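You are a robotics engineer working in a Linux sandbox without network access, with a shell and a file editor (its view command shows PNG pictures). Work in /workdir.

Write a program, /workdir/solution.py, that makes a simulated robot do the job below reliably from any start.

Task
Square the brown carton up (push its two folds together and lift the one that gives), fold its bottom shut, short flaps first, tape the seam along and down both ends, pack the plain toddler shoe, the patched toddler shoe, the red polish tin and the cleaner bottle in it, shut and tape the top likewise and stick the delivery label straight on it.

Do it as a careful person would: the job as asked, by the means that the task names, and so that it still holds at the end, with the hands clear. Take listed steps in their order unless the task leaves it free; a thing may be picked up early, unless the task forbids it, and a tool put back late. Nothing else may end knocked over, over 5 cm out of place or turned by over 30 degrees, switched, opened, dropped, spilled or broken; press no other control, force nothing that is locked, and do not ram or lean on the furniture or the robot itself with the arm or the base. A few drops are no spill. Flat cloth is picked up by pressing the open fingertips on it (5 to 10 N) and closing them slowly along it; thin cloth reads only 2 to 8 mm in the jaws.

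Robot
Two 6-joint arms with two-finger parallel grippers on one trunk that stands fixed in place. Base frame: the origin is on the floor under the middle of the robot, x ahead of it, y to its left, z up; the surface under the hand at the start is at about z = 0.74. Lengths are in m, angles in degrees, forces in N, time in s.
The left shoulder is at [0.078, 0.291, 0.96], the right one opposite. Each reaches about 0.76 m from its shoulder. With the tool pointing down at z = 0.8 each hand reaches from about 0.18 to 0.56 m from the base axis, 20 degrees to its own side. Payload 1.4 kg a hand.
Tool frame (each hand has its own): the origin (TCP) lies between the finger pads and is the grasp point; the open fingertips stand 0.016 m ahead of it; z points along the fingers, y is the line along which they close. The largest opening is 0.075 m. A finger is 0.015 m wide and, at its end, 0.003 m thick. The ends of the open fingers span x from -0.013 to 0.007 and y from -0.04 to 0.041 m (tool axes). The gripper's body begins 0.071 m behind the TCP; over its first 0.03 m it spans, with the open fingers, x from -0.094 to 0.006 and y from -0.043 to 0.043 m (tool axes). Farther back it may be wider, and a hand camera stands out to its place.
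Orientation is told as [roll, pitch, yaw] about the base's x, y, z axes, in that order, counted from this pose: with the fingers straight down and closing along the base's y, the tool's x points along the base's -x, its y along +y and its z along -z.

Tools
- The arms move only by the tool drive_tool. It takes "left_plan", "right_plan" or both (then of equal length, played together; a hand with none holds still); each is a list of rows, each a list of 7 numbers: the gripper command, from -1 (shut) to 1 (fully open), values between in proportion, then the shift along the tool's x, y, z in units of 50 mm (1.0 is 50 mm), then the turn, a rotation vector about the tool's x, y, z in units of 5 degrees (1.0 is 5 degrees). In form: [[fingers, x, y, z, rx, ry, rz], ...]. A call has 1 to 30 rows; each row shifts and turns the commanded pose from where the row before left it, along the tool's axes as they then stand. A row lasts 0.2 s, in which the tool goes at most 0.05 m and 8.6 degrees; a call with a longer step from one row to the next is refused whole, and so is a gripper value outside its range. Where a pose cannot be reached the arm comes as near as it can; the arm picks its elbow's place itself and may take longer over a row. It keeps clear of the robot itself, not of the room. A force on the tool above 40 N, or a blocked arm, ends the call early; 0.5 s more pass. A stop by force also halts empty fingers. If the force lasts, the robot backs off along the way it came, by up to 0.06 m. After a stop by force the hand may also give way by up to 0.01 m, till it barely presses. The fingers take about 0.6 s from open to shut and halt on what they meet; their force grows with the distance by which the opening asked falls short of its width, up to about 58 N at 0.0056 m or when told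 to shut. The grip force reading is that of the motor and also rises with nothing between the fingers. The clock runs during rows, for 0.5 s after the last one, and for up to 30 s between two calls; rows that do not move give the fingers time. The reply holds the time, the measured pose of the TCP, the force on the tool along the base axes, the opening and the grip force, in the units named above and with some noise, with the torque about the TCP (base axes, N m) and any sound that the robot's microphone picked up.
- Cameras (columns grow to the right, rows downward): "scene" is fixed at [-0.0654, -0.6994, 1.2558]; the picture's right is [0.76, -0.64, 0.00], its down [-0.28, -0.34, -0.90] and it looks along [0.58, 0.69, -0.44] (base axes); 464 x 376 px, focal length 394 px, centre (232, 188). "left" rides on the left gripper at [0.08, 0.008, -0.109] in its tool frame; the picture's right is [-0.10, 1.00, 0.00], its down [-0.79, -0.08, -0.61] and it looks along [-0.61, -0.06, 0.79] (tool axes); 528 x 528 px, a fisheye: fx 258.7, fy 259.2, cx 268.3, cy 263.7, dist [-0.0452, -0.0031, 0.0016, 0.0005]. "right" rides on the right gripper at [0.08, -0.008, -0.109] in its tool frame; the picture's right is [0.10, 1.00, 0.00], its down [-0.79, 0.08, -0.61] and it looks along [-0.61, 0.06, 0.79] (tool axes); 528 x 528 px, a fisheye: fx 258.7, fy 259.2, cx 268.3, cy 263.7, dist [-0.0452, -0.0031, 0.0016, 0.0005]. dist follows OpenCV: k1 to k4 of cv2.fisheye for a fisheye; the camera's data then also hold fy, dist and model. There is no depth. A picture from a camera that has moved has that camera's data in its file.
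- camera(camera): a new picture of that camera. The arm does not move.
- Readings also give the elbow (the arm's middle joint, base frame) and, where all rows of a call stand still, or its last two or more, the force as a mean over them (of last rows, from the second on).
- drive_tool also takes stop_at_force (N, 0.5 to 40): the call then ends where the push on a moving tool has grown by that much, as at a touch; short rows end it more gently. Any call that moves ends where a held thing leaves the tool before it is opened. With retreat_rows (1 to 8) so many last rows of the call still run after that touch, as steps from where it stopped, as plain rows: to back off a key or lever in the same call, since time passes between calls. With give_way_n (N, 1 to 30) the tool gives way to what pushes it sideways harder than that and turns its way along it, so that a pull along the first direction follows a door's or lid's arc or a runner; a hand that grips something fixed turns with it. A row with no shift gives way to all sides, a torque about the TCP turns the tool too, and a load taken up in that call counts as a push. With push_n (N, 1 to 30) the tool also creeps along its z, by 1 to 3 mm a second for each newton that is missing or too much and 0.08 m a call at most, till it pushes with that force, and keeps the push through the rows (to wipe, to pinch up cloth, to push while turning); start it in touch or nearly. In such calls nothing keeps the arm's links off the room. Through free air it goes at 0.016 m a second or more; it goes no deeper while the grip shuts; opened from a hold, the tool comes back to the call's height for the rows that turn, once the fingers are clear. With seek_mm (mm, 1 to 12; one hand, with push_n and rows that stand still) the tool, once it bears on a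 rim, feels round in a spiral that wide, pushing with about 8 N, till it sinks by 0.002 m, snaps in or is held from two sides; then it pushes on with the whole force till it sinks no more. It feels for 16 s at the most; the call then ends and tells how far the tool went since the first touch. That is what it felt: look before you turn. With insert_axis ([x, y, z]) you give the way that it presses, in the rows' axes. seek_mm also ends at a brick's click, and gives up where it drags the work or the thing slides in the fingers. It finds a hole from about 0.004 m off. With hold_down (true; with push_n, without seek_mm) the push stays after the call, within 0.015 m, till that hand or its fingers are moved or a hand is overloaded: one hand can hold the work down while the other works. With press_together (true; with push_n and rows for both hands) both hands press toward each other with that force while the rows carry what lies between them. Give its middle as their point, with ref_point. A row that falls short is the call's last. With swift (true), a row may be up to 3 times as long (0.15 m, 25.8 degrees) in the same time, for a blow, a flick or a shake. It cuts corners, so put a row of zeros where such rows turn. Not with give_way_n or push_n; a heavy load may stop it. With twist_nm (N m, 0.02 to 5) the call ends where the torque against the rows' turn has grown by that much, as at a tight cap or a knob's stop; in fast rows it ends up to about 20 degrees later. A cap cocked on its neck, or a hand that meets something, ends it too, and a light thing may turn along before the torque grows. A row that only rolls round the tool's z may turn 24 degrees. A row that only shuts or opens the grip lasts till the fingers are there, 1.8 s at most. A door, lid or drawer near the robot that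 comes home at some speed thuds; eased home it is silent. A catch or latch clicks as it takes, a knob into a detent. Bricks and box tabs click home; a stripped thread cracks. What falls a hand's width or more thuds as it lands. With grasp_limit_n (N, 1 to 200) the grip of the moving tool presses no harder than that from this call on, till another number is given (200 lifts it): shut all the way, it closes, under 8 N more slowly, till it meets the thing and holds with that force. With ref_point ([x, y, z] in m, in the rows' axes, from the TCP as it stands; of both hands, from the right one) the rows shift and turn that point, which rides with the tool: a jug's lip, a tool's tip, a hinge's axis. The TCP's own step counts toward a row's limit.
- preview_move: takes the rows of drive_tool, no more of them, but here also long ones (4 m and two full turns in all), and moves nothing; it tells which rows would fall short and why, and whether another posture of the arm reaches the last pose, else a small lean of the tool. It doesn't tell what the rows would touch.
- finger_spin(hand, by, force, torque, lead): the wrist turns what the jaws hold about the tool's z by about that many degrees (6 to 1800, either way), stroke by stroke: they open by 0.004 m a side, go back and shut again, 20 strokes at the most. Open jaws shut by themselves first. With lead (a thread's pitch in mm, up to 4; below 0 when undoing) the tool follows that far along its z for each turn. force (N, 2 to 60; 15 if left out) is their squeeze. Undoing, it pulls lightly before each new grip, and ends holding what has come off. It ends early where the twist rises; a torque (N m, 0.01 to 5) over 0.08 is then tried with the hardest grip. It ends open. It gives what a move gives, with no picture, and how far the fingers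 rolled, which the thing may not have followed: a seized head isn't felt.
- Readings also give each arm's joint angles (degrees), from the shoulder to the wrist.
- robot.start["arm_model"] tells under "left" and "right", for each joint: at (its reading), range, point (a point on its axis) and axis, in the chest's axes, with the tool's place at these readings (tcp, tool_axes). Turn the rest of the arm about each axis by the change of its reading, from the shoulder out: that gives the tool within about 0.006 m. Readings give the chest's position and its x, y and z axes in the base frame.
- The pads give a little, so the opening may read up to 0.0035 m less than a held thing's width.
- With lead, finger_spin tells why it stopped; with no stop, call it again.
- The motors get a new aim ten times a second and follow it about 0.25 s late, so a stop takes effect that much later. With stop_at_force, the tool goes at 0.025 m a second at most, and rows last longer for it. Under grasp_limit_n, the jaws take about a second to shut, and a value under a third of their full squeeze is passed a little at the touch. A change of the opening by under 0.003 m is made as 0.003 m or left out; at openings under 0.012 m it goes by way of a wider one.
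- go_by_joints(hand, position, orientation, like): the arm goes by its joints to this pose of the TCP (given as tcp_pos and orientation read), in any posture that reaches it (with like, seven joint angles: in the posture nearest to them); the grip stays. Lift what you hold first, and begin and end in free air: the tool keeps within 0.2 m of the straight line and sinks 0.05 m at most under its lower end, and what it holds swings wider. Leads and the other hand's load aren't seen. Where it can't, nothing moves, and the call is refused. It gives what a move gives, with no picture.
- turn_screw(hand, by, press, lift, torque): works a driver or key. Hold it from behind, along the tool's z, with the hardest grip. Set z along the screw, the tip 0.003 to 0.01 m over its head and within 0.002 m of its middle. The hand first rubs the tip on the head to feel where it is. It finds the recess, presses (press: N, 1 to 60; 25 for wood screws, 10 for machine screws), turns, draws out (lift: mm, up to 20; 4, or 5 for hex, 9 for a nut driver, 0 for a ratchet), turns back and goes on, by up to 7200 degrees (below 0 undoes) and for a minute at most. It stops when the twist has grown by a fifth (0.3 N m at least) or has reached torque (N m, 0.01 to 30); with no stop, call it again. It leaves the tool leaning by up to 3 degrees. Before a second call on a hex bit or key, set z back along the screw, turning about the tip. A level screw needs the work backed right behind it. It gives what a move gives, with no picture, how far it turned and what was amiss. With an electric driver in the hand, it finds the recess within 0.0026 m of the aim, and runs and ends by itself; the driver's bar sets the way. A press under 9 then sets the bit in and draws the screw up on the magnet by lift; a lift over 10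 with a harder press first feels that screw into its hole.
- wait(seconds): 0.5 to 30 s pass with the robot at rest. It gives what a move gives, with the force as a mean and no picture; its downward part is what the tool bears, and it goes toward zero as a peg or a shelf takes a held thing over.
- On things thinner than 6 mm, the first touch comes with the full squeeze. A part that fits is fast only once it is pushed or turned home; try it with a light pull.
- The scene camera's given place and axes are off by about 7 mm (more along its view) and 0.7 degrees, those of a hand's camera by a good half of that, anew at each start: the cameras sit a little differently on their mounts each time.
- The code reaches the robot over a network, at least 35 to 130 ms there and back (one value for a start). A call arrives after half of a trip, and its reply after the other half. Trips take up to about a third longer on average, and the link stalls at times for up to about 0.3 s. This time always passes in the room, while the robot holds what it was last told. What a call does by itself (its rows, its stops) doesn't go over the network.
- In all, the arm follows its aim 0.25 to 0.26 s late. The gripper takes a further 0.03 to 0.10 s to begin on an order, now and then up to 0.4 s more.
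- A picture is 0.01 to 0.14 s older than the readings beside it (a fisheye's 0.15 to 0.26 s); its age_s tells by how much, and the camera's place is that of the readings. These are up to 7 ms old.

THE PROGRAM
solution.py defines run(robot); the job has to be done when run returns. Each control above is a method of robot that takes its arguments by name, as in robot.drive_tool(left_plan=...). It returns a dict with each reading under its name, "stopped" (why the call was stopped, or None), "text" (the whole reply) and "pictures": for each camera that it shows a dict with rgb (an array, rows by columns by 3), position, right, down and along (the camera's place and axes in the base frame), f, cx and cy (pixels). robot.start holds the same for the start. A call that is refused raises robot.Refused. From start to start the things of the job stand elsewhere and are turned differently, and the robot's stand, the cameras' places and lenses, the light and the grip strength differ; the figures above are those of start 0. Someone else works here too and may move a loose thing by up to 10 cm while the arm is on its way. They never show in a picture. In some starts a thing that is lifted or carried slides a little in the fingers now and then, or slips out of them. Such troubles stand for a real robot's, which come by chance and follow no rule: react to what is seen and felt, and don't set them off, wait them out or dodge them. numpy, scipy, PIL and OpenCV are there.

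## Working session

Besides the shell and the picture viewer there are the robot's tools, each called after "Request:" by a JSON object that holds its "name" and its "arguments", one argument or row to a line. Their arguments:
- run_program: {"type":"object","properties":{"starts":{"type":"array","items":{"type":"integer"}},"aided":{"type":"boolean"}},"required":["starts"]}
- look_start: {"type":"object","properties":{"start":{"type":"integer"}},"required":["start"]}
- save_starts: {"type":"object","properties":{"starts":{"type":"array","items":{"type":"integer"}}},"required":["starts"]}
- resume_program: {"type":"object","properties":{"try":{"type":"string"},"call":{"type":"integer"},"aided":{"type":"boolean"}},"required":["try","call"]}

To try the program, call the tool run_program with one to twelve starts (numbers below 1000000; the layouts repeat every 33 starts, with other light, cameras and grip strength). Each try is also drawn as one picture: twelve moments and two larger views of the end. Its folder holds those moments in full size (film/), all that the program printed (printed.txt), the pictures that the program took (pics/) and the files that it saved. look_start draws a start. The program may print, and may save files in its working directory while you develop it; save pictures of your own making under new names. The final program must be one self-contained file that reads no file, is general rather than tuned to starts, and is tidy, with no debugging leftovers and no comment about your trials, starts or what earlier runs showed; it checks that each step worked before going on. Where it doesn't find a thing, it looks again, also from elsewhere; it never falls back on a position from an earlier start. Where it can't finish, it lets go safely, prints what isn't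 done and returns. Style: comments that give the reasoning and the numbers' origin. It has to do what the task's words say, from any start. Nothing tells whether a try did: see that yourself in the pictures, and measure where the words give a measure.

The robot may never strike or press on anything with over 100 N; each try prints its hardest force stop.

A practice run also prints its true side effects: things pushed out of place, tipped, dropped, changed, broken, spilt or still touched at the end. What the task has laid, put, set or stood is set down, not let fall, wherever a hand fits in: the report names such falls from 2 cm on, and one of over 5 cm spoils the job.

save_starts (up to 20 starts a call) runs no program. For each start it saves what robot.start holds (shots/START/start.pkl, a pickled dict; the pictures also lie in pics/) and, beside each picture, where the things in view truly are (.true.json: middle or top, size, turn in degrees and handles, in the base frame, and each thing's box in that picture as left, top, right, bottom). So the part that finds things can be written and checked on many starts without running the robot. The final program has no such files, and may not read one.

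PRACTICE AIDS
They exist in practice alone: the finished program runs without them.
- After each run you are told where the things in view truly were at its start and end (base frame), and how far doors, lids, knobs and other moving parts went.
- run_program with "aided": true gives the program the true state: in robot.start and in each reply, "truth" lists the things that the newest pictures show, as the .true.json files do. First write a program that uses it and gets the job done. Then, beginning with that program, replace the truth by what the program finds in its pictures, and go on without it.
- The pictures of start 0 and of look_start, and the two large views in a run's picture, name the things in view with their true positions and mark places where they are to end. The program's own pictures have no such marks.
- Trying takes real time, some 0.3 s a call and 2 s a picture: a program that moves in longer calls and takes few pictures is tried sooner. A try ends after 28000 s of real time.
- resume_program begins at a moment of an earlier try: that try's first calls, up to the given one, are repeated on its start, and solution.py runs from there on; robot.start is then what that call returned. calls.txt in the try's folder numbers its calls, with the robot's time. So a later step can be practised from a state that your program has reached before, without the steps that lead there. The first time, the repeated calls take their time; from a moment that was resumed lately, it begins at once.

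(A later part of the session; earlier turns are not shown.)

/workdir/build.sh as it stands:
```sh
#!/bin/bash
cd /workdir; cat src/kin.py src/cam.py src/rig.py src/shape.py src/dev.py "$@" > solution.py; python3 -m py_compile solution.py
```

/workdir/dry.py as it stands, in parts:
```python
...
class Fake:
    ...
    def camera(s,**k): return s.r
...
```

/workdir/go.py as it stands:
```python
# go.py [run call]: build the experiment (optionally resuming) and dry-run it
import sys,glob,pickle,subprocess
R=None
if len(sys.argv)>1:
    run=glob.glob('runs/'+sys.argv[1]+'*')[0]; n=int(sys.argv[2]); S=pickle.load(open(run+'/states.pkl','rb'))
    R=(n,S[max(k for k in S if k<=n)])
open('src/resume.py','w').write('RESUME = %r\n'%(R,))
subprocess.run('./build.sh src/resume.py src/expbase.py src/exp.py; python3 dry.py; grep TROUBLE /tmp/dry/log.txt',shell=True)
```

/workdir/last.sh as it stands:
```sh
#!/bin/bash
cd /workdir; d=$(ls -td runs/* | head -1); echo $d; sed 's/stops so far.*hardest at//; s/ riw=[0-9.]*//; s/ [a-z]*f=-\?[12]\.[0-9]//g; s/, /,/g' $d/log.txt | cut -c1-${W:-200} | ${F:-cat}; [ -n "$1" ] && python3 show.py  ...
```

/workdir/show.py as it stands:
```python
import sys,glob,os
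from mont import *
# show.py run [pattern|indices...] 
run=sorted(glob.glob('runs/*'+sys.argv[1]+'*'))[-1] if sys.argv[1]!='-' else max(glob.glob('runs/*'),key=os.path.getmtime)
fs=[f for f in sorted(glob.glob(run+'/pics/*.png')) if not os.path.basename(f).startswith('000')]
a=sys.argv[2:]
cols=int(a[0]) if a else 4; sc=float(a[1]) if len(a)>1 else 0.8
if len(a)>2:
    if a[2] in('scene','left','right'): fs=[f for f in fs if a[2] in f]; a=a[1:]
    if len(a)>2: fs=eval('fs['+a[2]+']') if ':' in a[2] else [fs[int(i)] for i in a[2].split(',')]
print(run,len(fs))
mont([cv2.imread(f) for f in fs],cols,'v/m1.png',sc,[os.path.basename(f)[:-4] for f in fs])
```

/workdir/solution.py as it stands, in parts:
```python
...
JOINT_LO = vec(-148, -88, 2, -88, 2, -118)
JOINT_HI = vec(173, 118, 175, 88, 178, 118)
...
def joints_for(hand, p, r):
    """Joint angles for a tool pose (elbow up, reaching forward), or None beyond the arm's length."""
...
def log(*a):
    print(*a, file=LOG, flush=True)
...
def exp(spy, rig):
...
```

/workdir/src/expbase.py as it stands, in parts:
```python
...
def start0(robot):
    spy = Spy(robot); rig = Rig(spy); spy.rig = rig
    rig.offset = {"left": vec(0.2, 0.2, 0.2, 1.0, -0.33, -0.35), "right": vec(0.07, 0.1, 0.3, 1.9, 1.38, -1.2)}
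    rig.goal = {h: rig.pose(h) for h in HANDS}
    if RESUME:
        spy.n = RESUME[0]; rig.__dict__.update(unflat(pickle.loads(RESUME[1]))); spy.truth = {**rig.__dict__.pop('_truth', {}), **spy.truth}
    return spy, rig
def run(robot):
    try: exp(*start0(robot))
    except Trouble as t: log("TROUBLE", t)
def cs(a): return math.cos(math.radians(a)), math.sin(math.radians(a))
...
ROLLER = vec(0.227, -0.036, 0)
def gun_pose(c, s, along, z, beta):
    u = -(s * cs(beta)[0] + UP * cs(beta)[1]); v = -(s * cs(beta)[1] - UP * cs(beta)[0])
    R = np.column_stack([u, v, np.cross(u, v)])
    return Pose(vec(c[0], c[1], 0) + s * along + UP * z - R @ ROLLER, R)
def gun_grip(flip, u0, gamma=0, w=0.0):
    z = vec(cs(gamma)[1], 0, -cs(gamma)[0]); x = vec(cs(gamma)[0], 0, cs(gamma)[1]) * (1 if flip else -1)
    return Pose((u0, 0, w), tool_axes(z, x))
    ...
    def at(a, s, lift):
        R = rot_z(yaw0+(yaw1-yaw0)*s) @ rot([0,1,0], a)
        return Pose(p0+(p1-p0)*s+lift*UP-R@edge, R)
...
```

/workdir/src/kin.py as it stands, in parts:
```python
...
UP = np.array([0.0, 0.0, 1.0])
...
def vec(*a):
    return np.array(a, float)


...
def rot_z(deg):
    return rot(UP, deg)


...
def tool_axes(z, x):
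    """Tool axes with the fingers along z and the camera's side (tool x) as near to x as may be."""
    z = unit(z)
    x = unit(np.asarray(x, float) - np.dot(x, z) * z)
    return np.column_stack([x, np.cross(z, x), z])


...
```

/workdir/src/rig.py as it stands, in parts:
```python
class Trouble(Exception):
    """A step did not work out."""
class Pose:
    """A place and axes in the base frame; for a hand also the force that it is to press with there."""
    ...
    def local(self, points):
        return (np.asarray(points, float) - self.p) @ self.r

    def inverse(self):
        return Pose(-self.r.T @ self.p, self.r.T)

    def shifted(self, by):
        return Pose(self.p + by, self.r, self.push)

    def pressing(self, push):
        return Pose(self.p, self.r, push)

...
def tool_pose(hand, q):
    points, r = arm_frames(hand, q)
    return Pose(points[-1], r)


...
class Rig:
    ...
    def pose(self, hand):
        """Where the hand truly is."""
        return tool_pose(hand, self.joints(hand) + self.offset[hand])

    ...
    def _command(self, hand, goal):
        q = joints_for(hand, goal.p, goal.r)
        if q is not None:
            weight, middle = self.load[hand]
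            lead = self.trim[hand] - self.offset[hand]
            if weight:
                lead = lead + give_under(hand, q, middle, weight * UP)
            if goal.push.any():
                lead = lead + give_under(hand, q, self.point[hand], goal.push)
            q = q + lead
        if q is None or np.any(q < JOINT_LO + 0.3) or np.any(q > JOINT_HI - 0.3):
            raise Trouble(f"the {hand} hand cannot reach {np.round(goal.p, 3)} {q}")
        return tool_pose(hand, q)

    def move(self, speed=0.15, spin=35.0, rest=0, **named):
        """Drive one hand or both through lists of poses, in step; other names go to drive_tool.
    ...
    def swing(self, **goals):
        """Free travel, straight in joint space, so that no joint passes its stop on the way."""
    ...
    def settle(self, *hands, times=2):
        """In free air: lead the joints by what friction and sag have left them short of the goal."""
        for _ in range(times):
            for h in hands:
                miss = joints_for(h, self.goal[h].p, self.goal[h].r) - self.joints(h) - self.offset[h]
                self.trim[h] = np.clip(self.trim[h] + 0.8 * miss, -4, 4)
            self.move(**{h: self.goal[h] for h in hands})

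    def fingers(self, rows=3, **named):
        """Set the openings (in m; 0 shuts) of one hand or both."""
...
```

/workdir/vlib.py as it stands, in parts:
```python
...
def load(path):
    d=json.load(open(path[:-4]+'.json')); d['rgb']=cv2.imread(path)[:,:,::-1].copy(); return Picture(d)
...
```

View /workdir/v/m1.png

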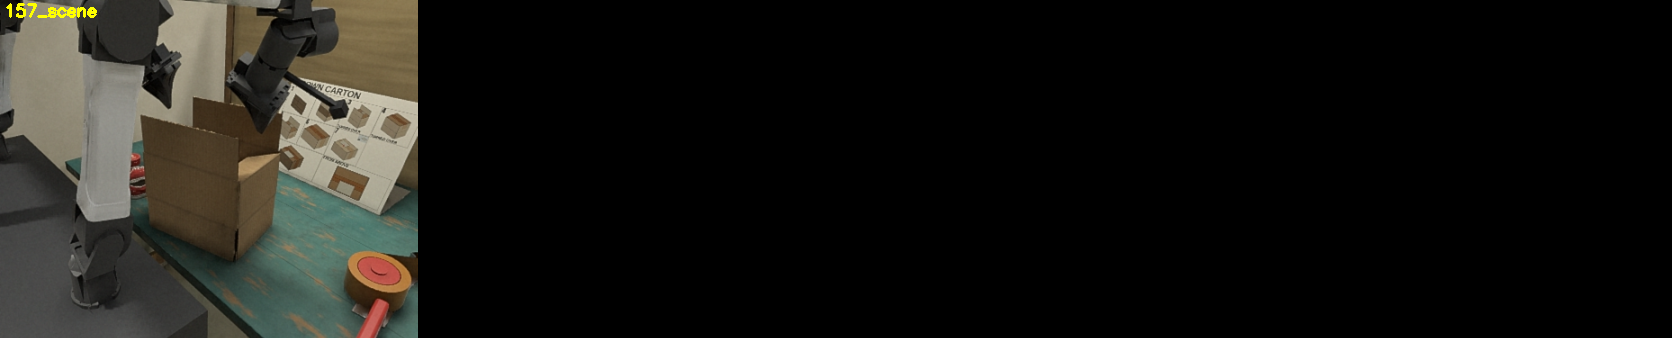

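```bash
cd /workdir; python3 - <<'E'
s=open('src/rig.py').read()
s=s.replace('''        if q is None or np.any(q < JOINT_LO + 0.3) or np.any(q > JOINT_HI - 0.3):
            raise Trouble(f"the {hand} hand cannot reach {np.round(goal.p, 3)} {q}")
        return tool_pose(hand, q)''','''        over = 90.0 if q is None else max(np.max(JOINT_LO + 0.3 - q), np.max(q - JOINT_HI + 0.3))
        if over > 8:
            raise Trouble(f"the {hand} hand cannot reach {np.round(goal.p, 3)} {q}")
        command = tool_pose(hand, q)
        if over > 0:
            # A few degrees beyond a wrist stop: keep the TCP's place and give up that much of the turn.
            for _ in range(6):
                held = tool_pose(hand, np.clip(q, JOINT_LO + 0.3, JOINT_HI - 0.3))
                near = joints_for(hand, command.p, held.r)
                q = q if near is None else near
            self.over = max(getattr(self, "over", 0), over)
            return tool_pose(hand, np.clip(q, JOINT_LO + 0.3, JOINT_HI - 0.3))
        return command''')
open('src/rig.py','w').write(s)
s=open('src/expbase.py').read()
s=s.replace('''    try: exp(*start0(robot))
    except Trouble as t: log("TROUBLE", t)''','''    spy, rig = start0(robot); rig.over = 0
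    try: exp(spy, rig)
    except Trouble as t: log("TROUBLE", t)
    if rig.over: log("OVER", round(rig.over, 1))''')
open('src/expbase.py','w').write(s)
s=open('go.py').read()
s=s.replace("grep TROUBLE /tmp/dry/log.txt","grep OVER /tmp/dry/log.txt; if grep TROUBLE /tmp/dry/log.txt; then echo \\\"(\\\" > solution.py; fi").replace("python3 dry.py;","python3 dry.py || echo \\\"(\\\" > solution.py;")
open('go.py','w').write(s)
E
python3 go.py 036 122
```

```text
dry ok 17
OVER 4.7
```

Request:
{"name": "resume_program", "arguments": {
  "try": "runs/036_start0",
  "call": 122,
  "aided": true
}}

```text
start 0: the program ran to its end; ended at 334 s after 21 calls; force stops 0; side effects: none; picture: runs/038_start0/film.png
truly, at the start (base frame, m): plain toddler shoe middle [0.385, 0.166, 0.761], turned -88.0 degrees; brown carton inside top [0.426, -0.129, 0.828], turned -95.0 degrees; patched toddler shoe middle [0.385, 0.074, 0.761], turned -91.0 degrees; red polish tin middle [0.431, 0.267, 0.752], turned 167.0 degrees; cleaner bottle middle [0.687, 0.007, 0.784], turned 69.0 degrees; delivery label middle [0.565, 0.185, 0.815], turned -90.0 degrees; brown carton left bottom flap middle [0.384, -0.089, 0.749], turned to 0.0 degrees (shut 90.0, open 0.0); brown carton front bottom flap middle [0.377, -0.124, 0.742], turned to 0.0 degrees (shut 90.0, open 0.0); brown carton left wall middle [0.479, -0.098, 0.749], turned to 2.0 degrees (shut 90.0, open 0.0); brown carton back bottom flap middle [0.361, -0.293, 0.752], turned to 0.0 degrees (shut 90.0, open 0.0); brown carton right bottom flap middle [0.362, -0.328, 0.745], turned to -0.0 degrees (shut 90.0, open 0.0); label feeder middle [0.591, 0.185, 0.777], turned -90.0 degrees; brown carton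 back wall middle [0.459, -0.302, 0.752], turned to 178.0 degrees (shut 90.0, open 0.0); brown carton left top flap middle [0.573, -0.107, 0.749], turned to 0.0 degrees (shut 90.0, open 0.0); brown carton right wall middle [0.456, -0.337, 0.745], turned to 2.0 degrees (shut 90.0, open 0.0); brown carton front top flap middle [0.574, -0.142, 0.742], turned to 0.0 degrees (shut 90.0, open 0.0)
truly, at the end (base frame, m): brown carton middle [0.323, -0.182, 0.881], turned -73.0 degrees; plain toddler shoe middle [0.385, 0.166, 0.761], turned -88.0 degrees; brown carton inside top [0.406, -0.156, 0.931], turned -73.0 degrees; patched toddler shoe middle [0.385, 0.074, 0.761], turned -91.0 degrees; red polish tin middle [0.431, 0.267, 0.752], turned 167.0 degrees; cleaner bottle middle [0.687, 0.007, 0.784], turned 69.0 degrees; delivery label middle [0.565, 0.185, 0.815], turned -90.0 degrees; brown carton front bottom flap middle [0.354, -0.172, 0.966], turned to 47.8 degrees (shut 90.0, open 0.0); brown carton back bottom flap middle [0.463, -0.146, 0.969], turned to 43.2 degrees (shut 90.0, open 0.0); brown carton left bottom flap middle [0.382, -0.082, 0.919], turned to 109.0 degrees (shut 90.0, open 0.0); brown carton right bottom flap middle [0.432, -0.236, 0.919], turned to 109.1 degrees (shut 90.0, open 0.0); brown carton back wall middle [0.491, -0.137, 0.881], turned to 92.4 degrees (shut 90.0, open 0.0); brown carton left wall middle [0.372, -0.043, 0.881], turned to 87.6 degrees (shut 90.0, open 0.0); brown carton right wall middle [0.443, -0.276, 0.881], turned to 87.6 degrees (shut 90.0, open 0.0); brown carton back top flap middle [0.49, -0.138, 0.783], turned to 2.2 degrees (shut 90.0, open 0.0); brown carton front top flap middle [0.323, -0.182, 0.783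], turned to -0.4 degrees (shut 90.0, open 0.0)
truly, parts that move: brown carton left bottom flap turns from 90 (shut) to 0 (open) degrees: 0 at the start, 0 to 111.9 on the way, 109 at the end; brown carton front bottom flap turns from 90 (shut) to 0 (open) degrees: 0 at the start, -1.4 to 90.8 on the way, 47.8 at the end; brown carton left wall turns from 90 (shut) to 0 (open) degrees: 2 at the start, 2 to 87.6 on the way, 87.6 at the end; brown carton back bottom flap turns from 90 (shut) to 0 (open) degrees: 0 at the start, -1.4 to 84.1 on the way, 43.2 at the end; brown carton right bottom flap turns from 90 (shut) to 0 (open) degrees: -0 at the start, -0 to 112.2 on the way, 109.1 at the end; brown carton back wall turns from 90 (shut) to 0 (open) degrees: 178 at the start, 92.4 to 178 on the way, 92.4 at the end; brown carton left top flap turns from 90 (shut) to 0 (open) degrees: 0 at the start, 0 to 1.2 on the way, 1.2 at the end; brown carton right wall turns from 90 (shut) to 0 (open) degrees: 2 at the start, 2 to 87.6 on the way, 87.6 at the end
```

```bash
cd /workdir; ./last.sh 4 0.9 scene 1: | tail -n +5
```

```text
#126 t313 L[0.517,-0.103,1.024] F[-6,6,-4] o0 e[0,1,2] R[0.299,-0.206,1.023] F[-3,-1,-3] o0 e[-3,-2,0]  lebf=111.9 lew=87.6 ribf=112.2 C[0.322,-0.181,0.881] y-74 t90
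#127 t314 L[0.508,-0.105,1.022] F[7,-4,2] o0 e[3,2,0] R[0.311,-0.202,1.023] F[-4,-1,-1] o0 e[-4,-1,-1]  lebf=111.2 lew=87.6 ribf=111.1 C[0.322,-0.181,0.881] y-74 t90
   a 0
#128 t316 L[0.492,-0.108,1.023] F[7,-1,1] o0 e[9,4,1] R[0.324,-0.198,1.022] F[-6,-3,0] o0 e[-13,-4,-1]  babf=10.2 frbf=11.4 lebf=111.2 lew=87.6 ribf=111.1 C[0.321,-0.182,0.881] y-73 t90
   a 15
#129 t318 L[0.478,-0.112,1.02] F[9,-1,4] o0 e[17,6,6] R[0.342,-0.193,1.017] F[-8,-2,0] o0 e[-17,-5,1]  babf=19.3 frbf=24.8 lebf=111.2 lew=87.6 ribf=111.1 C[0.32,-0.182,0.881] y-73 t90
   a 30
#130 cam scene  babf=19.3 frbf=24.8 lebf=111.2 lew=87.6 ribf=111.1 C[0.32,-0.182,0.881] y-73 t90
#131 t320 L[0.46,-0.118,1.012] F[7,-1,3] o0 e[14,5,8] R[0.354,-0.19,1.007] F[-7,-1,1] o0 e[-19,-5,1]  babf=32.1 frbf=36.8 lebf=111.1 lew=87.6 ribf=111.1 C[0.32,-0.182,0.881] y-73 t90
   a 45
#132 t321 L[0.447,-0.122,0.998] F[6,-1,4] o0 e[13,4,7] R[0.361,-0.186,0.995] F[-8,-3,3] o0 e[-24,-5,3]  babf=47.2 frbf=45.5 lebf=111.1 lew=87.6 ribf=111.1 C[0.323,-0.181,0.881] y-73 t90
   a 60
#133 cam scene  babf=47.2 frbf=45.5 lebf=111.1 lew=87.6 ribf=111.1 C[0.323,-0.181,0.881] y-73 t90
#134 t323 L[0.444,-0.129,0.989] F[4,2,6] o0 e[17,-1,14] R[0.372,-0.183,0.98] F[-2,-2,6] o0 e[-22,-4,5]  babf=54.5 batf=3 frbf=63.8 lebf=111.1 lew=87.6 ribf=111.1 C[0.324,-0.181,0.881] y-73 t90
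   a 75
#135 t325 L[0.44,-0.132,0.976] F[2,3,6] o0 e[16,-3,20] R[0.378,-0.182,0.961] F[-6,-1,4] o0 e[-19,-4,4]  babf=68.1 batf=3.1 frbf=83.9 lebf=111.1 lew=87.6 ribf=111 C[0.324,-0.181,0.881] y-73 t90
   a 90
#136 t326 L[0.437,-0.133,0.962] F[-1,3,8] o0 e[13,-4,18] R[0.379,-0.181,0.953] F[2,-3,16] o0 e[-18,-3,9]  babf=84.1 batf=3.5 frbf=90.8 lebf=111.1 lew=87.6 ribf=111 C[0.324,-0.181,0.881] y-73 t90
   a 100
#137 cam scene  babf=84.1 batf=3.5 frbf=90.8 lebf=111.1 lew=87.6 ribf=111 C[0.324,-0.181,0.881] y-73 t90
#138 t328 L[0.436,-0.133,0.968] F[2,0,2] o0 e[13,-4,12] R[0.383,-0.181,0.96] F[-8,0,2] o0 e[-15,-3,3]  babf=79.6 batf=3.4 frbf=85.5 lebf=111.1 lew=87.6 ribf=111 C[0.324,-0.181,0.881] y-73 t90
   a 90
#139 t330 L[0.436,-0.13,0.983] F[-2,3,1] o0 e[9,-2,9] R[0.384,-0.181,0.974] F[-2,-1,0] o0 e[-10,-2,-1]  babf=65.4 batf=3 frbf=74.4 lebf=111.1 lew=87.6 ribf=111 C[0.324,-0.181,0.881] y-73 t90
   a 75
#140 t331 L[0.439,-0.125,0.996] F[-3,3,0] o0 e[4,1,5] R[0.38,-0.182,0.992] F[4,-1,2] o0 e[-6,-1,0]  babf=54.1 frbf=59.7 lebf=110.8 lew=87.6 ribf=110.8 C[0.324,-0.181,0.881] y-73 t90
   a 60
#141 t333 L[0.447,-0.121,1.006] F[-4,4,-1] o0 e[1,2,2] R[0.373,-0.187,1.004] F[4,2,2] o0 e[0,-2,-2]  babf=43.6 frbf=49.4 lebf=109 lew=87.6 ribf=109.1 C[0.323,-0.182,0.881] y-73 t90
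   a 45
#142 t334 L[0.462,-0.118,1.016] F[-4,3,-2] o0 e[1,1,1] R[0.358,-0.192,1.014] F[-1,-1,-2] o0 e[-1,-3,-2]  babf=43.2 frbf=47.8 lebf=109 lew=87.6 ribf=109.1 C[0.323,-0.182,0.881] y-73 t90
   a 30
#143 cam scene  babf=43.2 frbf=47.8 lebf=109 lew=87.6 ribf=109.1 C[0.323,-0.182,0.881] y-73 t90
OVER 4.7
runs/038_start0 4
```

View /workdir/v/m1.png

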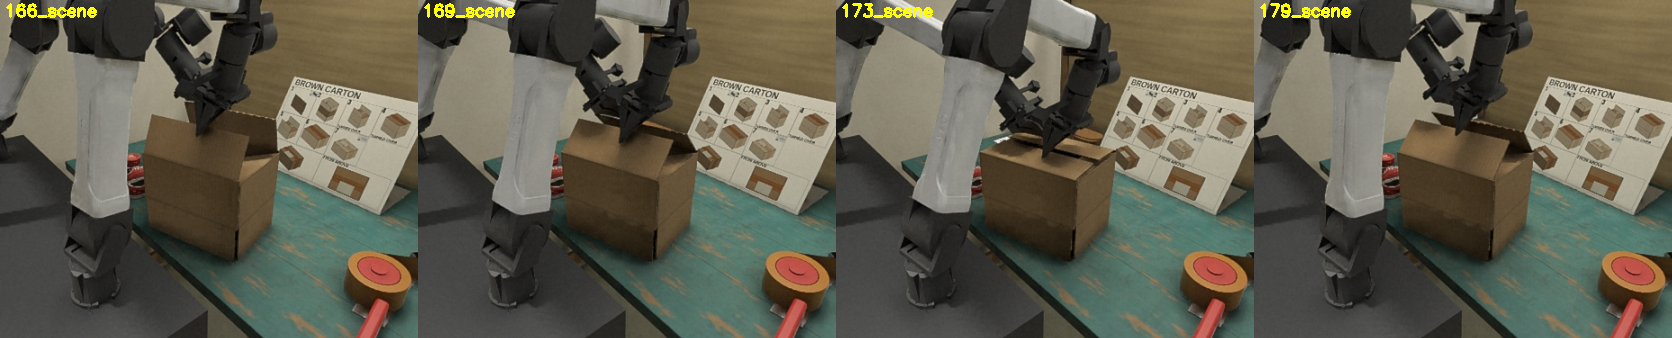

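```bash
cd /workdir
sed -n '/^def gun_pose/,$p' runs/020_start0/solution.py | cut -c1-220; ls runs/020_start0/pics | head -30; ls v
```

```text
def gun_pose(c, s, along, z, beta):
    u = -(s * cs(beta)[0] + UP * cs(beta)[1]); v = -(s * cs(beta)[1] - UP * cs(beta)[0])
    R = np.column_stack([u, v, np.cross(u, v)])
    return Pose(vec(c[0], c[1], 0) + s * along + UP * z - R @ ROLLER, R)
def gun_grip(flip, u0, gamma=0, w=0.0):
    z = vec(cs(gamma)[1], 0, -cs(gamma)[0]); x = vec(cs(gamma)[0], 0, cs(gamma)[1]) * (1 if flip else -1)
    return Pose((u0, 0, w), tool_axes(z, x))
def exp(spy, rig):
    G = Pose((0.38, -0.574, 0.769), rot_z(10)); g = gun_grip(0, 0.0, w=0.002)
    rig.fingers(right=0.06, left=0)
    rig.swing(right=(G @ g).shifted(0.08 * UP)); rig.move(speed=0.08, right=G @ g); rig.fingers(right=0)
    G2 = Pose((0.385, -0.61, 0.769), rot_z(35))
    rig.move(speed=0.08, right=[(G @ g).shifted(0.025 * UP), (G2 @ g).shifted(0.025 * UP), (G2 @ g).shifted(0.001 * UP)])
    rig.fingers(right=0.06); rig.move(right=(G2 @ g).shifted(0.1 * UP))
    G2 = Pose((0.389, -0.611, 0.769), rot_z(35)); g = gun_grip(1, 0.035, w=0.0)
    rig.swing(right=(G2 @ g).shifted(0.1 * UP)); rig.move(speed=0.08, right=G2 @ g); rig.fingers(right=0)
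    rig.load["right"] = (4.5, g.local([0.11, 0.015, 0])); rig.point["right"] = g.local(ROLLER)
    rig.move(speed=0.1, right=(G2 @ g).shifted(0.13 * UP))
    c = vec(0.52, -0.25, 0); s = vec(*cs(105), 0)
    rig.swing(right=gun_pose(c, s, -0.1, 0.86, 80) @ g)
    R = pointing(-40, s, 0, 25)
    rig.swing(left=tip((0.45, -0.035, 0.82), R)); rig.move(speed=0.05, left=[tip((0.45, -0.035, 0.752), R), tip((0.45, -0.035, 0.752), R).pressing(-15 * UP)])
    for beta, N in ((80, 18), (100, 12)):
        rig.move(right=gun_pose(c, s, -0.1, 0.79, beta) @ g, rest=2)
        spy.camera(camera="scene"); log(spy.now.get("red tape gun"), (rig.pose("right") @ g.inverse()).at([0.0935, 0.017, 0]))
        T = lambda al, N: (gun_pose(c, s, al, 0.7565, beta) @ g).pressing(-N * UP)
        for n in (0, N / 3, N * 2 / 3, N):
            rig.move(speed=0.03, right=T(-0.1, n), rest=2)
        spy.wait(seconds=2)
        spy.camera(camera="scene"); log(spy.now.get("red tape gun"))
        for al in (-0.08, -0.05, -0.02):
            rig.move(speed=0.03, right=T(al, N), rest=2)
        spy.camera(camera="scene")
        rig.move(speed=0.05, right=[T(-0.02, 0), T(-0.02, 0).shifted(0.04 * UP)], rest=2)
        spy.camera(camera="scene")
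000_left.json
000_left.png
000_right.json
000_right.png
000_scene.json
000_scene.png
022_scene.json
022_scene.png
029_scene.json
029_scene.png
034_scene.json
034_scene.png
036_scene.json
036_scene.png
038_scene.json
038_scene.png
045_scene.json
045_scene.png
050_scene.json
050_scene.png
052_scene.json
052_scene.png
M0.pkl
M11.pkl
M8.pkl
PR0.pkl
PR11.pkl
PR8.pkl
m1.png
m2.png
s0_left.png
s0_right.png
s0_scene.png
```

```bash
cd /workdir; cat > src/exp.py <<'E'
def exp(spy, rig):
    rig.move(right=rig.goal["right"].shifted(vec(-0.03,-0.16,0.03)), left=rig.goal["left"].shifted(vec(-0.04,0.1,0.04)))
    G = Pose((0.38, -0.574, 0.769), rot_z(10)); g = gun_grip(0, 0.0, w=0.002)
    rig.fingers(right=0.06, left=0.056)
    rig.swing(right=(G @ g).shifted(0.2 * UP)); rig.move(right=(G @ g).shifted(0.06 * UP)); rig.move(speed=0.08, right=G @ g); rig.fingers(right=0)
    G2 = Pose((0.385, -0.61, 0.769), rot_z(35))
    rig.move(speed=0.08, right=[(G @ g).shifted(0.025 * UP), (G2 @ g).shifted(0.025 * UP), (G2 @ g).shifted(0.001 * UP)])
    rig.fingers(right=0.06); rig.move(right=(G2 @ g).shifted(0.1 * UP))
    spy.camera(camera="right"); spy.camera(camera="scene"); log(spy.now.get("red tape gun"))
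    t = spy.truth["red tape gun"]; G2 = Pose(t["handles"][0], rot_z(t["yaw"])); g = gun_grip(1, 0.035, w=0.0)
    rig.swing(right=(G2 @ g).shifted(0.1 * UP)); rig.move(speed=0.08, right=(G2 @ g).shifted(0.03*UP)); rig.settle("right", times=1)
    rig.move(speed=0.08, right=G2 @ g); rig.fingers(right=0)
    rig.load["right"] = (4.5, g.local([0.11, 0.015, 0])); rig.point["right"] = g.local(ROLLER)
    spy.camera(camera="right")
    rig.move(speed=0.1, right=(G2 @ g).shifted(0.13 * UP))
    c = vec(0.407, -0.159, 0); s = vec(*cs(107), 0); top = 0.939
    rig.swing(right=gun_pose(c, s, -0.20, top-0.05, 100) @ g); rig.settle("right", times=1)
    spy.camera(camera="scene"); spy.camera(camera="right"); log(spy.now.get("red tape gun"), (rig.pose("right") @ g.inverse()).at([0.0935, 0.017, 0]), (rig.pose("right") @ g.inverse()).p)
    R = tool_axes(-UP*cs(40)[0]-s*cs(40)[1], s)
    T = lambda dz, N=0: Pose(c+0.085*s+(top+dz)*UP-R@vec(0.001,0,0.016), R).pressing(-N*UP)
    rig.swing(left=T(0.075)); rig.settle("left", times=1)
    rig.move(speed=0.04, rest=2, left=[T(0.05), T(0.02, 8)])
    rig.move(speed=0.03, rest=2, left=T(0.0, 12))
    rig.move(speed=0.03, rest=2, left=T(0.0, 18))
    spy.camera(camera="scene"); spy.camera(camera="left")
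E
python3 go.py 038 143
```

```text
dry ok 9
OVER 4.4
TROUBLE the right hand cannot reach [ 0.414 -0.568  0.869] [-41.6002  35.1238  83.4908  59.0854  88.62   129.6698]
```

```bash
cd /workdir; python3 - <<'E'
s=open('src/exp.py').read()
s=s.replace('G2 = Pose(t["handles"][0], rot_z(t["yaw"]));','G2 = Pose(t["handles"][0], rot_z(t["yaw"])) if abs(t["yaw"]-35)<12 else G2;')
open('src/exp.py','w').write(s)
E
python3 go.py 038 143
```

```text
dry ok 22
OVER 3.9
```

Request:
{"name": "resume_program", "arguments": {
  "try": "runs/038_start0",
  "call": 143,
  "aided": true
}}

```text
start 0: the program ran to its end; ended at 377 s after 29 calls; force stops 0; side effects: parcel back bottom is still touched; parcel front bottom is still touched; parcel gun is still touched; picture: runs/039_start0/film.png
truly, at the start (base frame, m): plain toddler shoe middle [0.385, 0.166, 0.761], turned -88.0 degrees; brown carton inside top [0.426, -0.129, 0.828], turned -95.0 degrees; patched toddler shoe middle [0.385, 0.074, 0.761], turned -91.0 degrees; red polish tin middle [0.431, 0.267, 0.752], turned 167.0 degrees; cleaner bottle middle [0.687, 0.007, 0.784], turned 69.0 degrees; delivery label middle [0.565, 0.185, 0.815], turned -90.0 degrees; brown carton left bottom flap middle [0.384, -0.089, 0.749], turned to 0.0 degrees (shut 90.0, open 0.0); brown carton front bottom flap middle [0.377, -0.124, 0.742], turned to 0.0 degrees (shut 90.0, open 0.0); brown carton left wall middle [0.479, -0.098, 0.749], turned to 2.0 degrees (shut 90.0, open 0.0); brown carton back bottom flap middle [0.361, -0.293, 0.752], turned to 0.0 degrees (shut 90.0, open 0.0); brown carton right bottom flap middle [0.362, -0.328, 0.745], turned to -0.0 degrees (shut 90.0, open 0.0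); label feeder middle [0.591, 0.185, 0.777], turned -90.0 degrees; brown carton back wall middle [0.459, -0.302, 0.752], turned to 178.0 degrees (shut 90.0, open 0.0); brown carton left top flap middle [0.573, -0.107, 0.749], turned to 0.0 degrees (shut 90.0, open 0.0); brown carton right wall middle [0.456, -0.337, 0.745], turned to 2.0 degrees (shut 90.0, open 0.0); brown carton front top flap middle [0.574, -0.142, 0.742], turned to 0.0 degrees (shut 90.0, open 0.0)
truly, at the end (base frame, m): brown carton middle [0.314, -0.186, 0.882], turned -72.0 degrees; plain toddler shoe middle [0.385, 0.166, 0.761], turned -88.0 degrees; brown carton inside top [0.396, -0.159, 0.932], turned -72.0 degrees; patched toddler shoe middle [0.385, 0.074, 0.761], turned -91.0 degrees; red polish tin middle [0.431, 0.267, 0.752], turned 167.0 degrees; cleaner bottle middle [0.687, 0.007, 0.784], turned 69.0 degrees; delivery label middle [0.565, 0.185, 0.815], turned -90.0 degrees; brown carton left bottom flap middle [0.371, -0.087, 0.922], turned to 104.8 degrees (shut 90.0, open 0.0); red tape gun middle [0.495, -0.42, 1.022], turned 106.0 degrees; brown carton left wall middle [0.36, -0.047, 0.881], turned to 87.7 degrees (shut 90.0, open 0.0); brown carton back bottom flap middle [0.44, -0.152, 0.94], turned to 87.3 degrees (shut 90.0, open 0.0); brown carton front bottom flap middle [0.355, -0.173, 0.937], turned to 90.4 degrees (shut 90.0, open 0.0); brown carton back wall middle [0.481, -0.14, 0.882], turned to 92.3 degrees (shut 90.0, open 0.0); brown carton left top flap middle [0.361, -0.048, 0.786], turned to 1.2 degrees (shut 90.0, open 0.0); brown carton right bottom flap middle [0.423, -0.238, 0.923], turned to 104.9 degrees (shut 90.0, open 0.0); brown carton back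 top flap middle [0.481, -0.14, 0.783], turned to 0.1 degrees (shut 90.0, open 0.0)
truly, parts that move: brown carton left bottom flap turns from 90 (shut) to 0 (open) degrees: 0 at the start, 0 to 111.9 on the way, 104.8 at the end; brown carton front bottom flap turns from 90 (shut) to 0 (open) degrees: 0 at the start, -1.4 to 90.8 on the way, 90.4 at the end; brown carton left wall turns from 90 (shut) to 0 (open) degrees: 2 at the start, 2 to 87.7 on the way, 87.7 at the end; brown carton back bottom flap turns from 90 (shut) to 0 (open) degrees: 0 at the start, -1.4 to 87.3 on the way, 87.3 at the end; brown carton right bottom flap turns from 90 (shut) to 0 (open) degrees: -0 at the start, -0 to 112.2 on the way, 104.9 at the end; brown carton back wall turns from 90 (shut) to 0 (open) degrees: 178 at the start, 92.3 to 178 on the way, 92.3 at the end; brown carton left top flap turns from 90 (shut) to 0 (open) degrees: 0 at the start, 0 to 1.2 on the way, 1.2 at the end; brown carton right wall turns from 90 (shut) to 0 (open) degrees: 2 at the start, 2 to 87.6 on the way, 87.6 at the end
```

```bash
cd /workdir; F="tail -n 14" ./last.sh 4 0.9 1:
```

```text
runs/039_start0
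#161 t361 R[0.423,-0.6,0.896] F[0,1,-7] o22 e[-7,-7,-8]  babf=43.2 frbf=47.8 lebf=109 lew=87.6 ribf=109.1 C[0.323,-0.182,0.881] y-73 t90
#162 t366 R[0.485,-0.416,1.08] F[4,-3,-3] o22 e[-2,-2,-13]  babf=43.2 frbf=47.8 lebf=109 lew=87.6 ribf=109.1 C[0.323,-0.182,0.881] y-73 t90
#163 t367 R[0.485,-0.413,1.08] F[0,-1,-7] o22 e[-2,-2,-13]  babf=43.2 frbf=47.8 lebf=109 lew=87.6 ribf=109.1 C[0.323,-0.182,0.881] y-73 t90
#164 cam scene  babf=43.2 frbf=47.8 lebf=109 lew=87.6 ribf=109.1 C[0.323,-0.182,0.881] y-73 t90
#165 cam right  babf=43.2 frbf=47.8 lebf=109 lew=87.6 ribf=109.1 C[0.323,-0.182,0.881] y-73 t90
{'name': 'red tape gun','centre': [0.495,-0.421,1.021],'size': [0.307,0.125,0.058],'yaw': 106.0,'tilt': 90,'foot_top_z': [0.859,1.183],'handles': [[0.495,-0.422,1.116]]} [ 0.4869 -0.4227  1.0107] [ 0.
#166 t370 L[0.385,-0.07,1.033] F[-5,5,-3] o56 e[1,0,1]  babf=43.2 frbf=47.8 lebf=109 lew=87.6 ribf=109.1 C[0.323,-0.182,0.881] y-73 t90
#167 t371 L[0.384,-0.07,1.032] F[1,-1,2] o56 e[1,0,2]  babf=43.2 frbf=47.8 lebf=109 lew=87.6 ribf=109.1 C[0.323,-0.182,0.881] y-73 t90
#168 t373 L[0.388,-0.067,0.98] F[2,-1,6] o56 e[14,-11,15]  babf=57.6 frbf=76.7 lebf=107.3 lew=87.6 ribf=107.3 C[0.313,-0.187,0.882] y-72 t90
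#169 t375 L[0.388,-0.067,0.961] F[0,1,12] o56 e[19,-17,21]  babf=82.1 frbf=88.5 frtf=3.8 lebf=107.2 lew=87.6 ribf=107.3 C[0.314,-0.187,0.881] y-72 t90
#170 t377 L[0.387,-0.065,0.958] F[-1,1,11] o56 e[26,-26,25]  babf=87.3 frbf=90.4 frtf=3.8 lebf=104.8 lew=87.7 ribf=104.9 C[0.314,-0.186,0.882] y-72 t90
#171 cam scene  babf=87.3 frbf=90.4 lebf=104.8 lew=87.7 ribf=104.9 C[0.314,-0.186,0.882] y-72 t90
#172 cam left  babf=87.3 frbf=90.4 lebf=104.8 lew=87.7 ribf=104.9 C[0.314,-0.186,0.882] y-72 t90
OVER 3.9
runs/039_start0 7
```

View /workdir/v/m1.png

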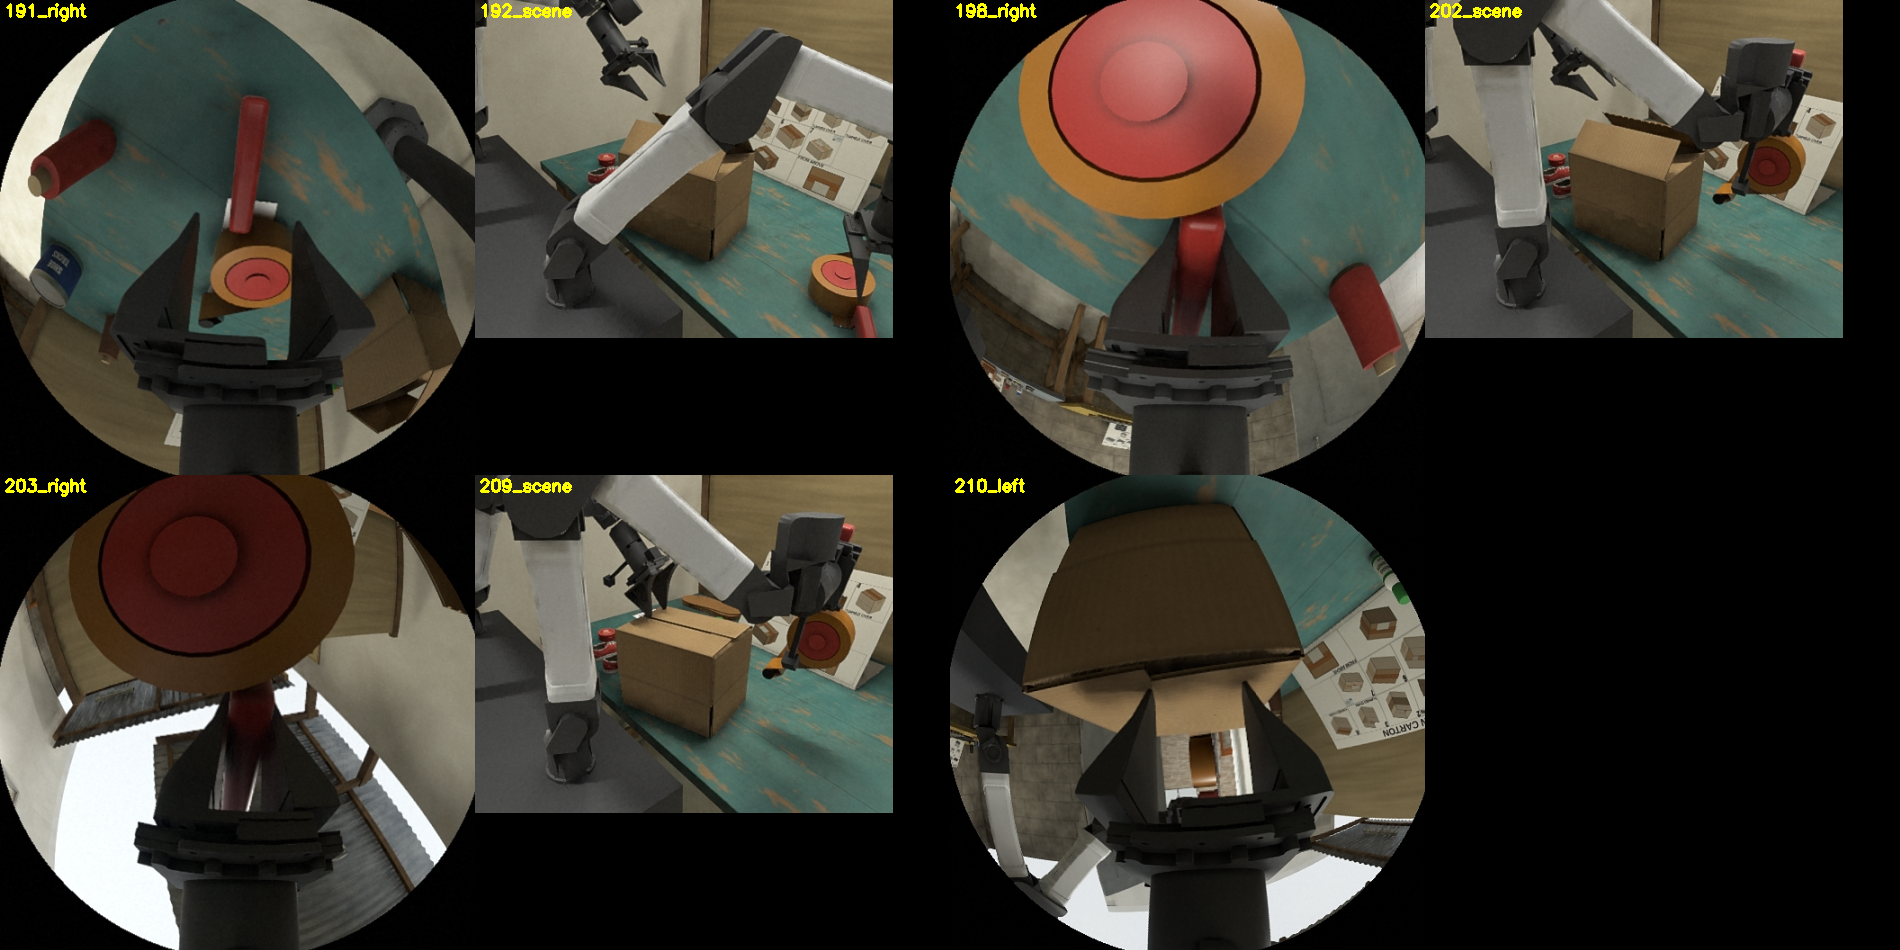

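```bash
cd /workdir; grep handles runs/039_start0/log.txt | cut -c150-400; cat > src/exp.py <<'E'
def exp(spy, rig):
    g = gun_grip(1, 0.035, w=0.0); t = spy.truth["red tape gun"]
    d = vec(*t["handles"][0]) - (rig.pose("right") @ g.inverse()).p; d = np.clip(d, -0.02, 0.02); log("d", d)
    c = vec(0.396, -0.159, 0); s = vec(*cs(108), 0); top = 0.939; r = 0.0125
    def T(al, z, beta, push=(0,0)): return (gun_pose(c, s, al, top+z, beta) @ g).shifted(-d).pressing(push[0]*s-push[1]*UP)
    def go(*a, **k):
        rig.move(speed=0.03, rest=2, right=T(*a), **k); log("   ", a, spy.now.get("red tape gun",{}).get("centre"))
    rig.move(right=T(-0.155,-0.055,100))
    go(-0.124-r,-0.055,100); go(-0.124-r,-0.055,100,(3,0)); go(-0.124-r,-0.055,100,(6,0)); spy.camera(camera="scene")
    go(-0.124-r,-0.03,100,(6,0)); go(-0.124-r,0,100,(6,0)); spy.camera(camera="scene")
    go(-0.124-r*.7,r*.7,92,(4,4)); go(-0.122,r,85,(0,7)); spy.camera(camera="scene")
    go(-0.09,r,80,(0,8)); go(-0.05,r,80,(0,8)); spy.camera(camera="scene"); spy.camera(camera="left")
E
python3 go.py 039 172
```

```text
es': [[0.386, -0.613, 0.769]]}
ndles': [[0.495, -0.422, 1.116]]} [ 0.4869 -0.4227  1.0107] [ 0.4868 -0.4222  1.1058]
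dry ok 10
```

Request:
{"name": "resume_program", "arguments": {
  "try": "runs/039_start0",
  "call": 172,
  "aided": true
}}

```text
start 0: the program ran to its end; ended at 396 s after 15 calls; force stops 0; side effects: parcel back bottom is still touched; parcel front bottom is still touched; parcel gun is still touched; picture: runs/040_start0/film.png
truly, at the start (base frame, m): plain toddler shoe middle [0.385, 0.166, 0.761], turned -88.0 degrees; brown carton inside top [0.426, -0.129, 0.828], turned -95.0 degrees; patched toddler shoe middle [0.385, 0.074, 0.761], turned -91.0 degrees; red polish tin middle [0.431, 0.267, 0.752], turned 167.0 degrees; cleaner bottle middle [0.687, 0.007, 0.784], turned 69.0 degrees; delivery label middle [0.565, 0.185, 0.815], turned -90.0 degrees; brown carton left bottom flap middle [0.384, -0.089, 0.749], turned to 0.0 degrees (shut 90.0, open 0.0); brown carton front bottom flap middle [0.377, -0.124, 0.742], turned to 0.0 degrees (shut 90.0, open 0.0); brown carton left wall middle [0.479, -0.098, 0.749], turned to 2.0 degrees (shut 90.0, open 0.0); brown carton back bottom flap middle [0.361, -0.293, 0.752], turned to 0.0 degrees (shut 90.0, open 0.0); brown carton right bottom flap middle [0.362, -0.328, 0.745], turned to -0.0 degrees (shut 90.0, open 0.0); label feeder middle [0.591, 0.185, 0.777], turned -90.0 degrees; brown carton back wall middle [0.459, -0.302, 0.752], turned to 178.0 degrees (shut 90.0, open 0.0); brown carton left top flap middle [0.573, -0.107, 0.749], turned to 0.0 degrees (shut 90.0, open 0.0); brown carton right wall middle [0.456, -0.337, 0.745], turned to 2.0 degrees (shut 90.0, open 0.0); brown carton front top flap middle [0.574, -0.142, 0.742], turned to 0.0 degrees (shut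 90.0, open 0.0)
truly, at the end (base frame, m): brown carton middle [0.306, -0.177, 0.889], turned -73.0 degrees; plain toddler shoe middle [0.385, 0.166, 0.761], turned -88.0 degrees; brown carton inside top [0.388, -0.148, 0.939], turned -73.0 degrees; patched toddler shoe middle [0.385, 0.074, 0.761], turned -91.0 degrees; red polish tin middle [0.431, 0.267, 0.752], turned 167.0 degrees; cleaner bottle middle [0.687, 0.007, 0.784], turned 69.0 degrees; delivery label middle [0.565, 0.185, 0.815], turned -90.0 degrees; brown carton left bottom flap middle [0.364, -0.076, 0.924], turned to 104.4 degrees (shut 90.0, open 0.0); red tape gun middle [0.413, -0.275, 1.078], turned -89.0 degrees; brown carton left wall middle [0.354, -0.038, 0.881], turned to 87.9 degrees (shut 90.0, open 0.0); brown carton back bottom flap middle [0.432, -0.14, 0.945], turned to 90.5 degrees (shut 90.0, open 0.0); brown carton front bottom flap middle [0.347, -0.161, 0.944], turned to 90.6 degrees (shut 90.0, open 0.0); brown carton back wall middle [0.474, -0.131, 0.89], turned to 92.1 degrees (shut 90.0, open 0.0); brown carton left top flap middle [0.356, -0.046, 0.786], turned to 1.2 degrees (shut 90.0, open 0.0); brown carton right bottom flap middle [0.414, -0.227, 0.937], turned to 103.5 degrees (shut 90.0, open 0.0); brown carton back top flap middle [0.478, -0.138, 0.791], turned to -2.2 degrees (shut 90.0, open 0.0)
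truly, parts that move: brown carton left bottom flap turns from 90 (shut) to 0 (open) degrees: 0 at the start, 0 to 109 on the way, 104.4 at the end; brown carton front bottom flap turns from 90 (shut) to 0 (open) degrees: 0 at the start, 0 to 90.6 on the way, 90.6 at the end; brown carton left wall turns from 90 (shut) to 0 (open) degrees: 2 at the start, 2 to 87.9 on the way, 87.9 at the end; brown carton back bottom flap turns from 90 (shut) to 0 (open) degrees: 0 at the start, 0 to 90.5 on the way, 90.5 at the end; brown carton right bottom flap turns from 90 (shut) to 0 (open) degrees: -0 at the start, -0 to 109.1 on the way, 103.5 at the end; brown carton back wall turns from 90 (shut) to 0 (open) degrees: 178 at the start, 92.1 to 178 on the way, 92.1 at the end; brown carton left top flap turns from 90 (shut) to 0 (open) degrees: 0 at the start, 0 to 1.2 on the way, 1.2 at the end; brown carton right wall turns from 90 (shut) to 0 (open) degrees: 2 at the start, 2 to 87.7 on the way, 87.7 at the end
```

```bash
cd /workdir; ./last.sh 3 1.2 scene
```

```text
runs/040_start0
d [0.0073 0.002  0.0111]
#173 t378 R[0.455,-0.371,1.064] F[4,-2,-4] o22 e[-4,-2,-15]  babf=87.5 frbf=90.5 lebf=104.5 lew=87.7 ribf=104.6 C[0.314,-0.186,0.882] y-72 t90
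#174 t380 R[0.45,-0.355,1.065] F[2,-2,-2] o22 e[-3,-3,-14]  babf=87.9 frbf=90.6 lebf=104.4 lew=87.7 ribf=103.7 C[0.313,-0.186,0.882] y-72 t90
    (-0.1365,-0.055,100) [0.46,-0.363,1.007]
#175 t381 R[0.45,-0.353,1.065] F[2,-4,-3] o22 e[0,-11,-7]  babf=88.2 frbf=90.6 lebf=104.4 lew=87.7 ribf=103.5 C[0.313,-0.185,0.883] y-72 t90
    (-0.1365,-0.055,100,(3,0)) [0.46,-0.363,1.007]
#176 t382 R[0.45,-0.352,1.065] F[2,-5,-5] o22 e[4,-19,-1]  babf=88.4 frbf=90.6 lebf=104.4 lew=87.7 ribf=103.5 C[0.313,-0.185,0.883] y-72 t90
    (-0.1365,-0.055,100,(6,0)) [0.46,-0.363,1.007]
#177 cam scene  babf=88.4 frbf=90.6 lebf=104.4 lew=87.7 ribf=103.5 C[0.313,-0.185,0.883] y-72 t90
#178 t384 R[0.45,-0.352,1.087] F[2,-5,-6] o22 e[4,-18,-4] heard: rip  babf=88.8 frbf=90.6 lebf=104.4 lew=87.7 ribf=103.5 C[0.312,-0.183,0.884] y-72 t90
    (-0.1365,-0.03,100,(6,0)) [0.459,-0.362,1.028]
#179 t386 R[0.449,-0.35,1.115] F[2,-5,-7] o22 e[4,-17,-6] heard: rip  babf=88.9 frbf=90.6 lebf=104.4 lew=87.8 ribf=103.5 C[0.312,-0.183,0.885] y-72 t90
    (-0.1365,0,100,(6,0)) [0.459,-0.361,1.057]
#180 cam scene  babf=88.9 frbf=90.6 lebf=104.4 lew=87.8 ribf=103.5 C[0.312,-0.183,0.885] y-72 t90
#181 t389 R[0.439,-0.325,1.126] F[2,-4,-5] o22 e[2,-14,-6]  babf=89 frbf=90.6 lebf=104.4 lew=87.8 ribf=103.5 C[0.312,-0.183,0.885] y-72 t90
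    (-0.13275,0.008749999999999999,92,(4,4)) [0.449,-0.342,1.069]
#182 t391 R[0.43,-0.298,1.127] F[1,-3,-4] o22 e[0,-9,-11]  babf=89 frbf=90.6 lebf=104.4 lew=87.8 ribf=103.5 C[0.312,-0.183,0.885] y-72 t90
    (-0.122,0.0125,85,(0,7)) [0.44,-0.323,1.072]
#183 cam scene  babf=89 frbf=90.6 lebf=104.4 lew=87.8 ribf=103.5 C[0.312,-0.183,0.885] y-72 t90
#184 t394 R[0.415,-0.262,1.125] F[3,-7,-4] o22 e[1,-19,-7]  babf=89.3 frbf=90.6 lebf=104.4 lew=87.8 ribf=103.5 C[0.31,-0.182,0.886] y-73 t90
    (-0.09,0.0125,80,(0,8)) [0.425,-0.296,1.074]
#185 t396 R[0.404,-0.235,1.125] F[4,-9,-5] o22 e[2,-30,-6]  babf=90.5 frbf=90.6 lebf=104.4 lew=87.9 ribf=103.5 C[0.307,-0.177,0.889] y-73 t90
    (-0.05,0.0125,80,(0,8)) [0.413,-0.275,1.078]
#186 cam scene  babf=90.5 frbf=90.6 lebf=104.4 lew=87.9 ribf=103.5 C[0.306,-0.177,0.889] y-73 t90
#187 cam left  babf=90.5 frbf=90.6 lebf=104.4 lew=87.9 ribf=103.5 C[0.306,-0.177,0.889] y-73 t90
runs/040_start0 4
```

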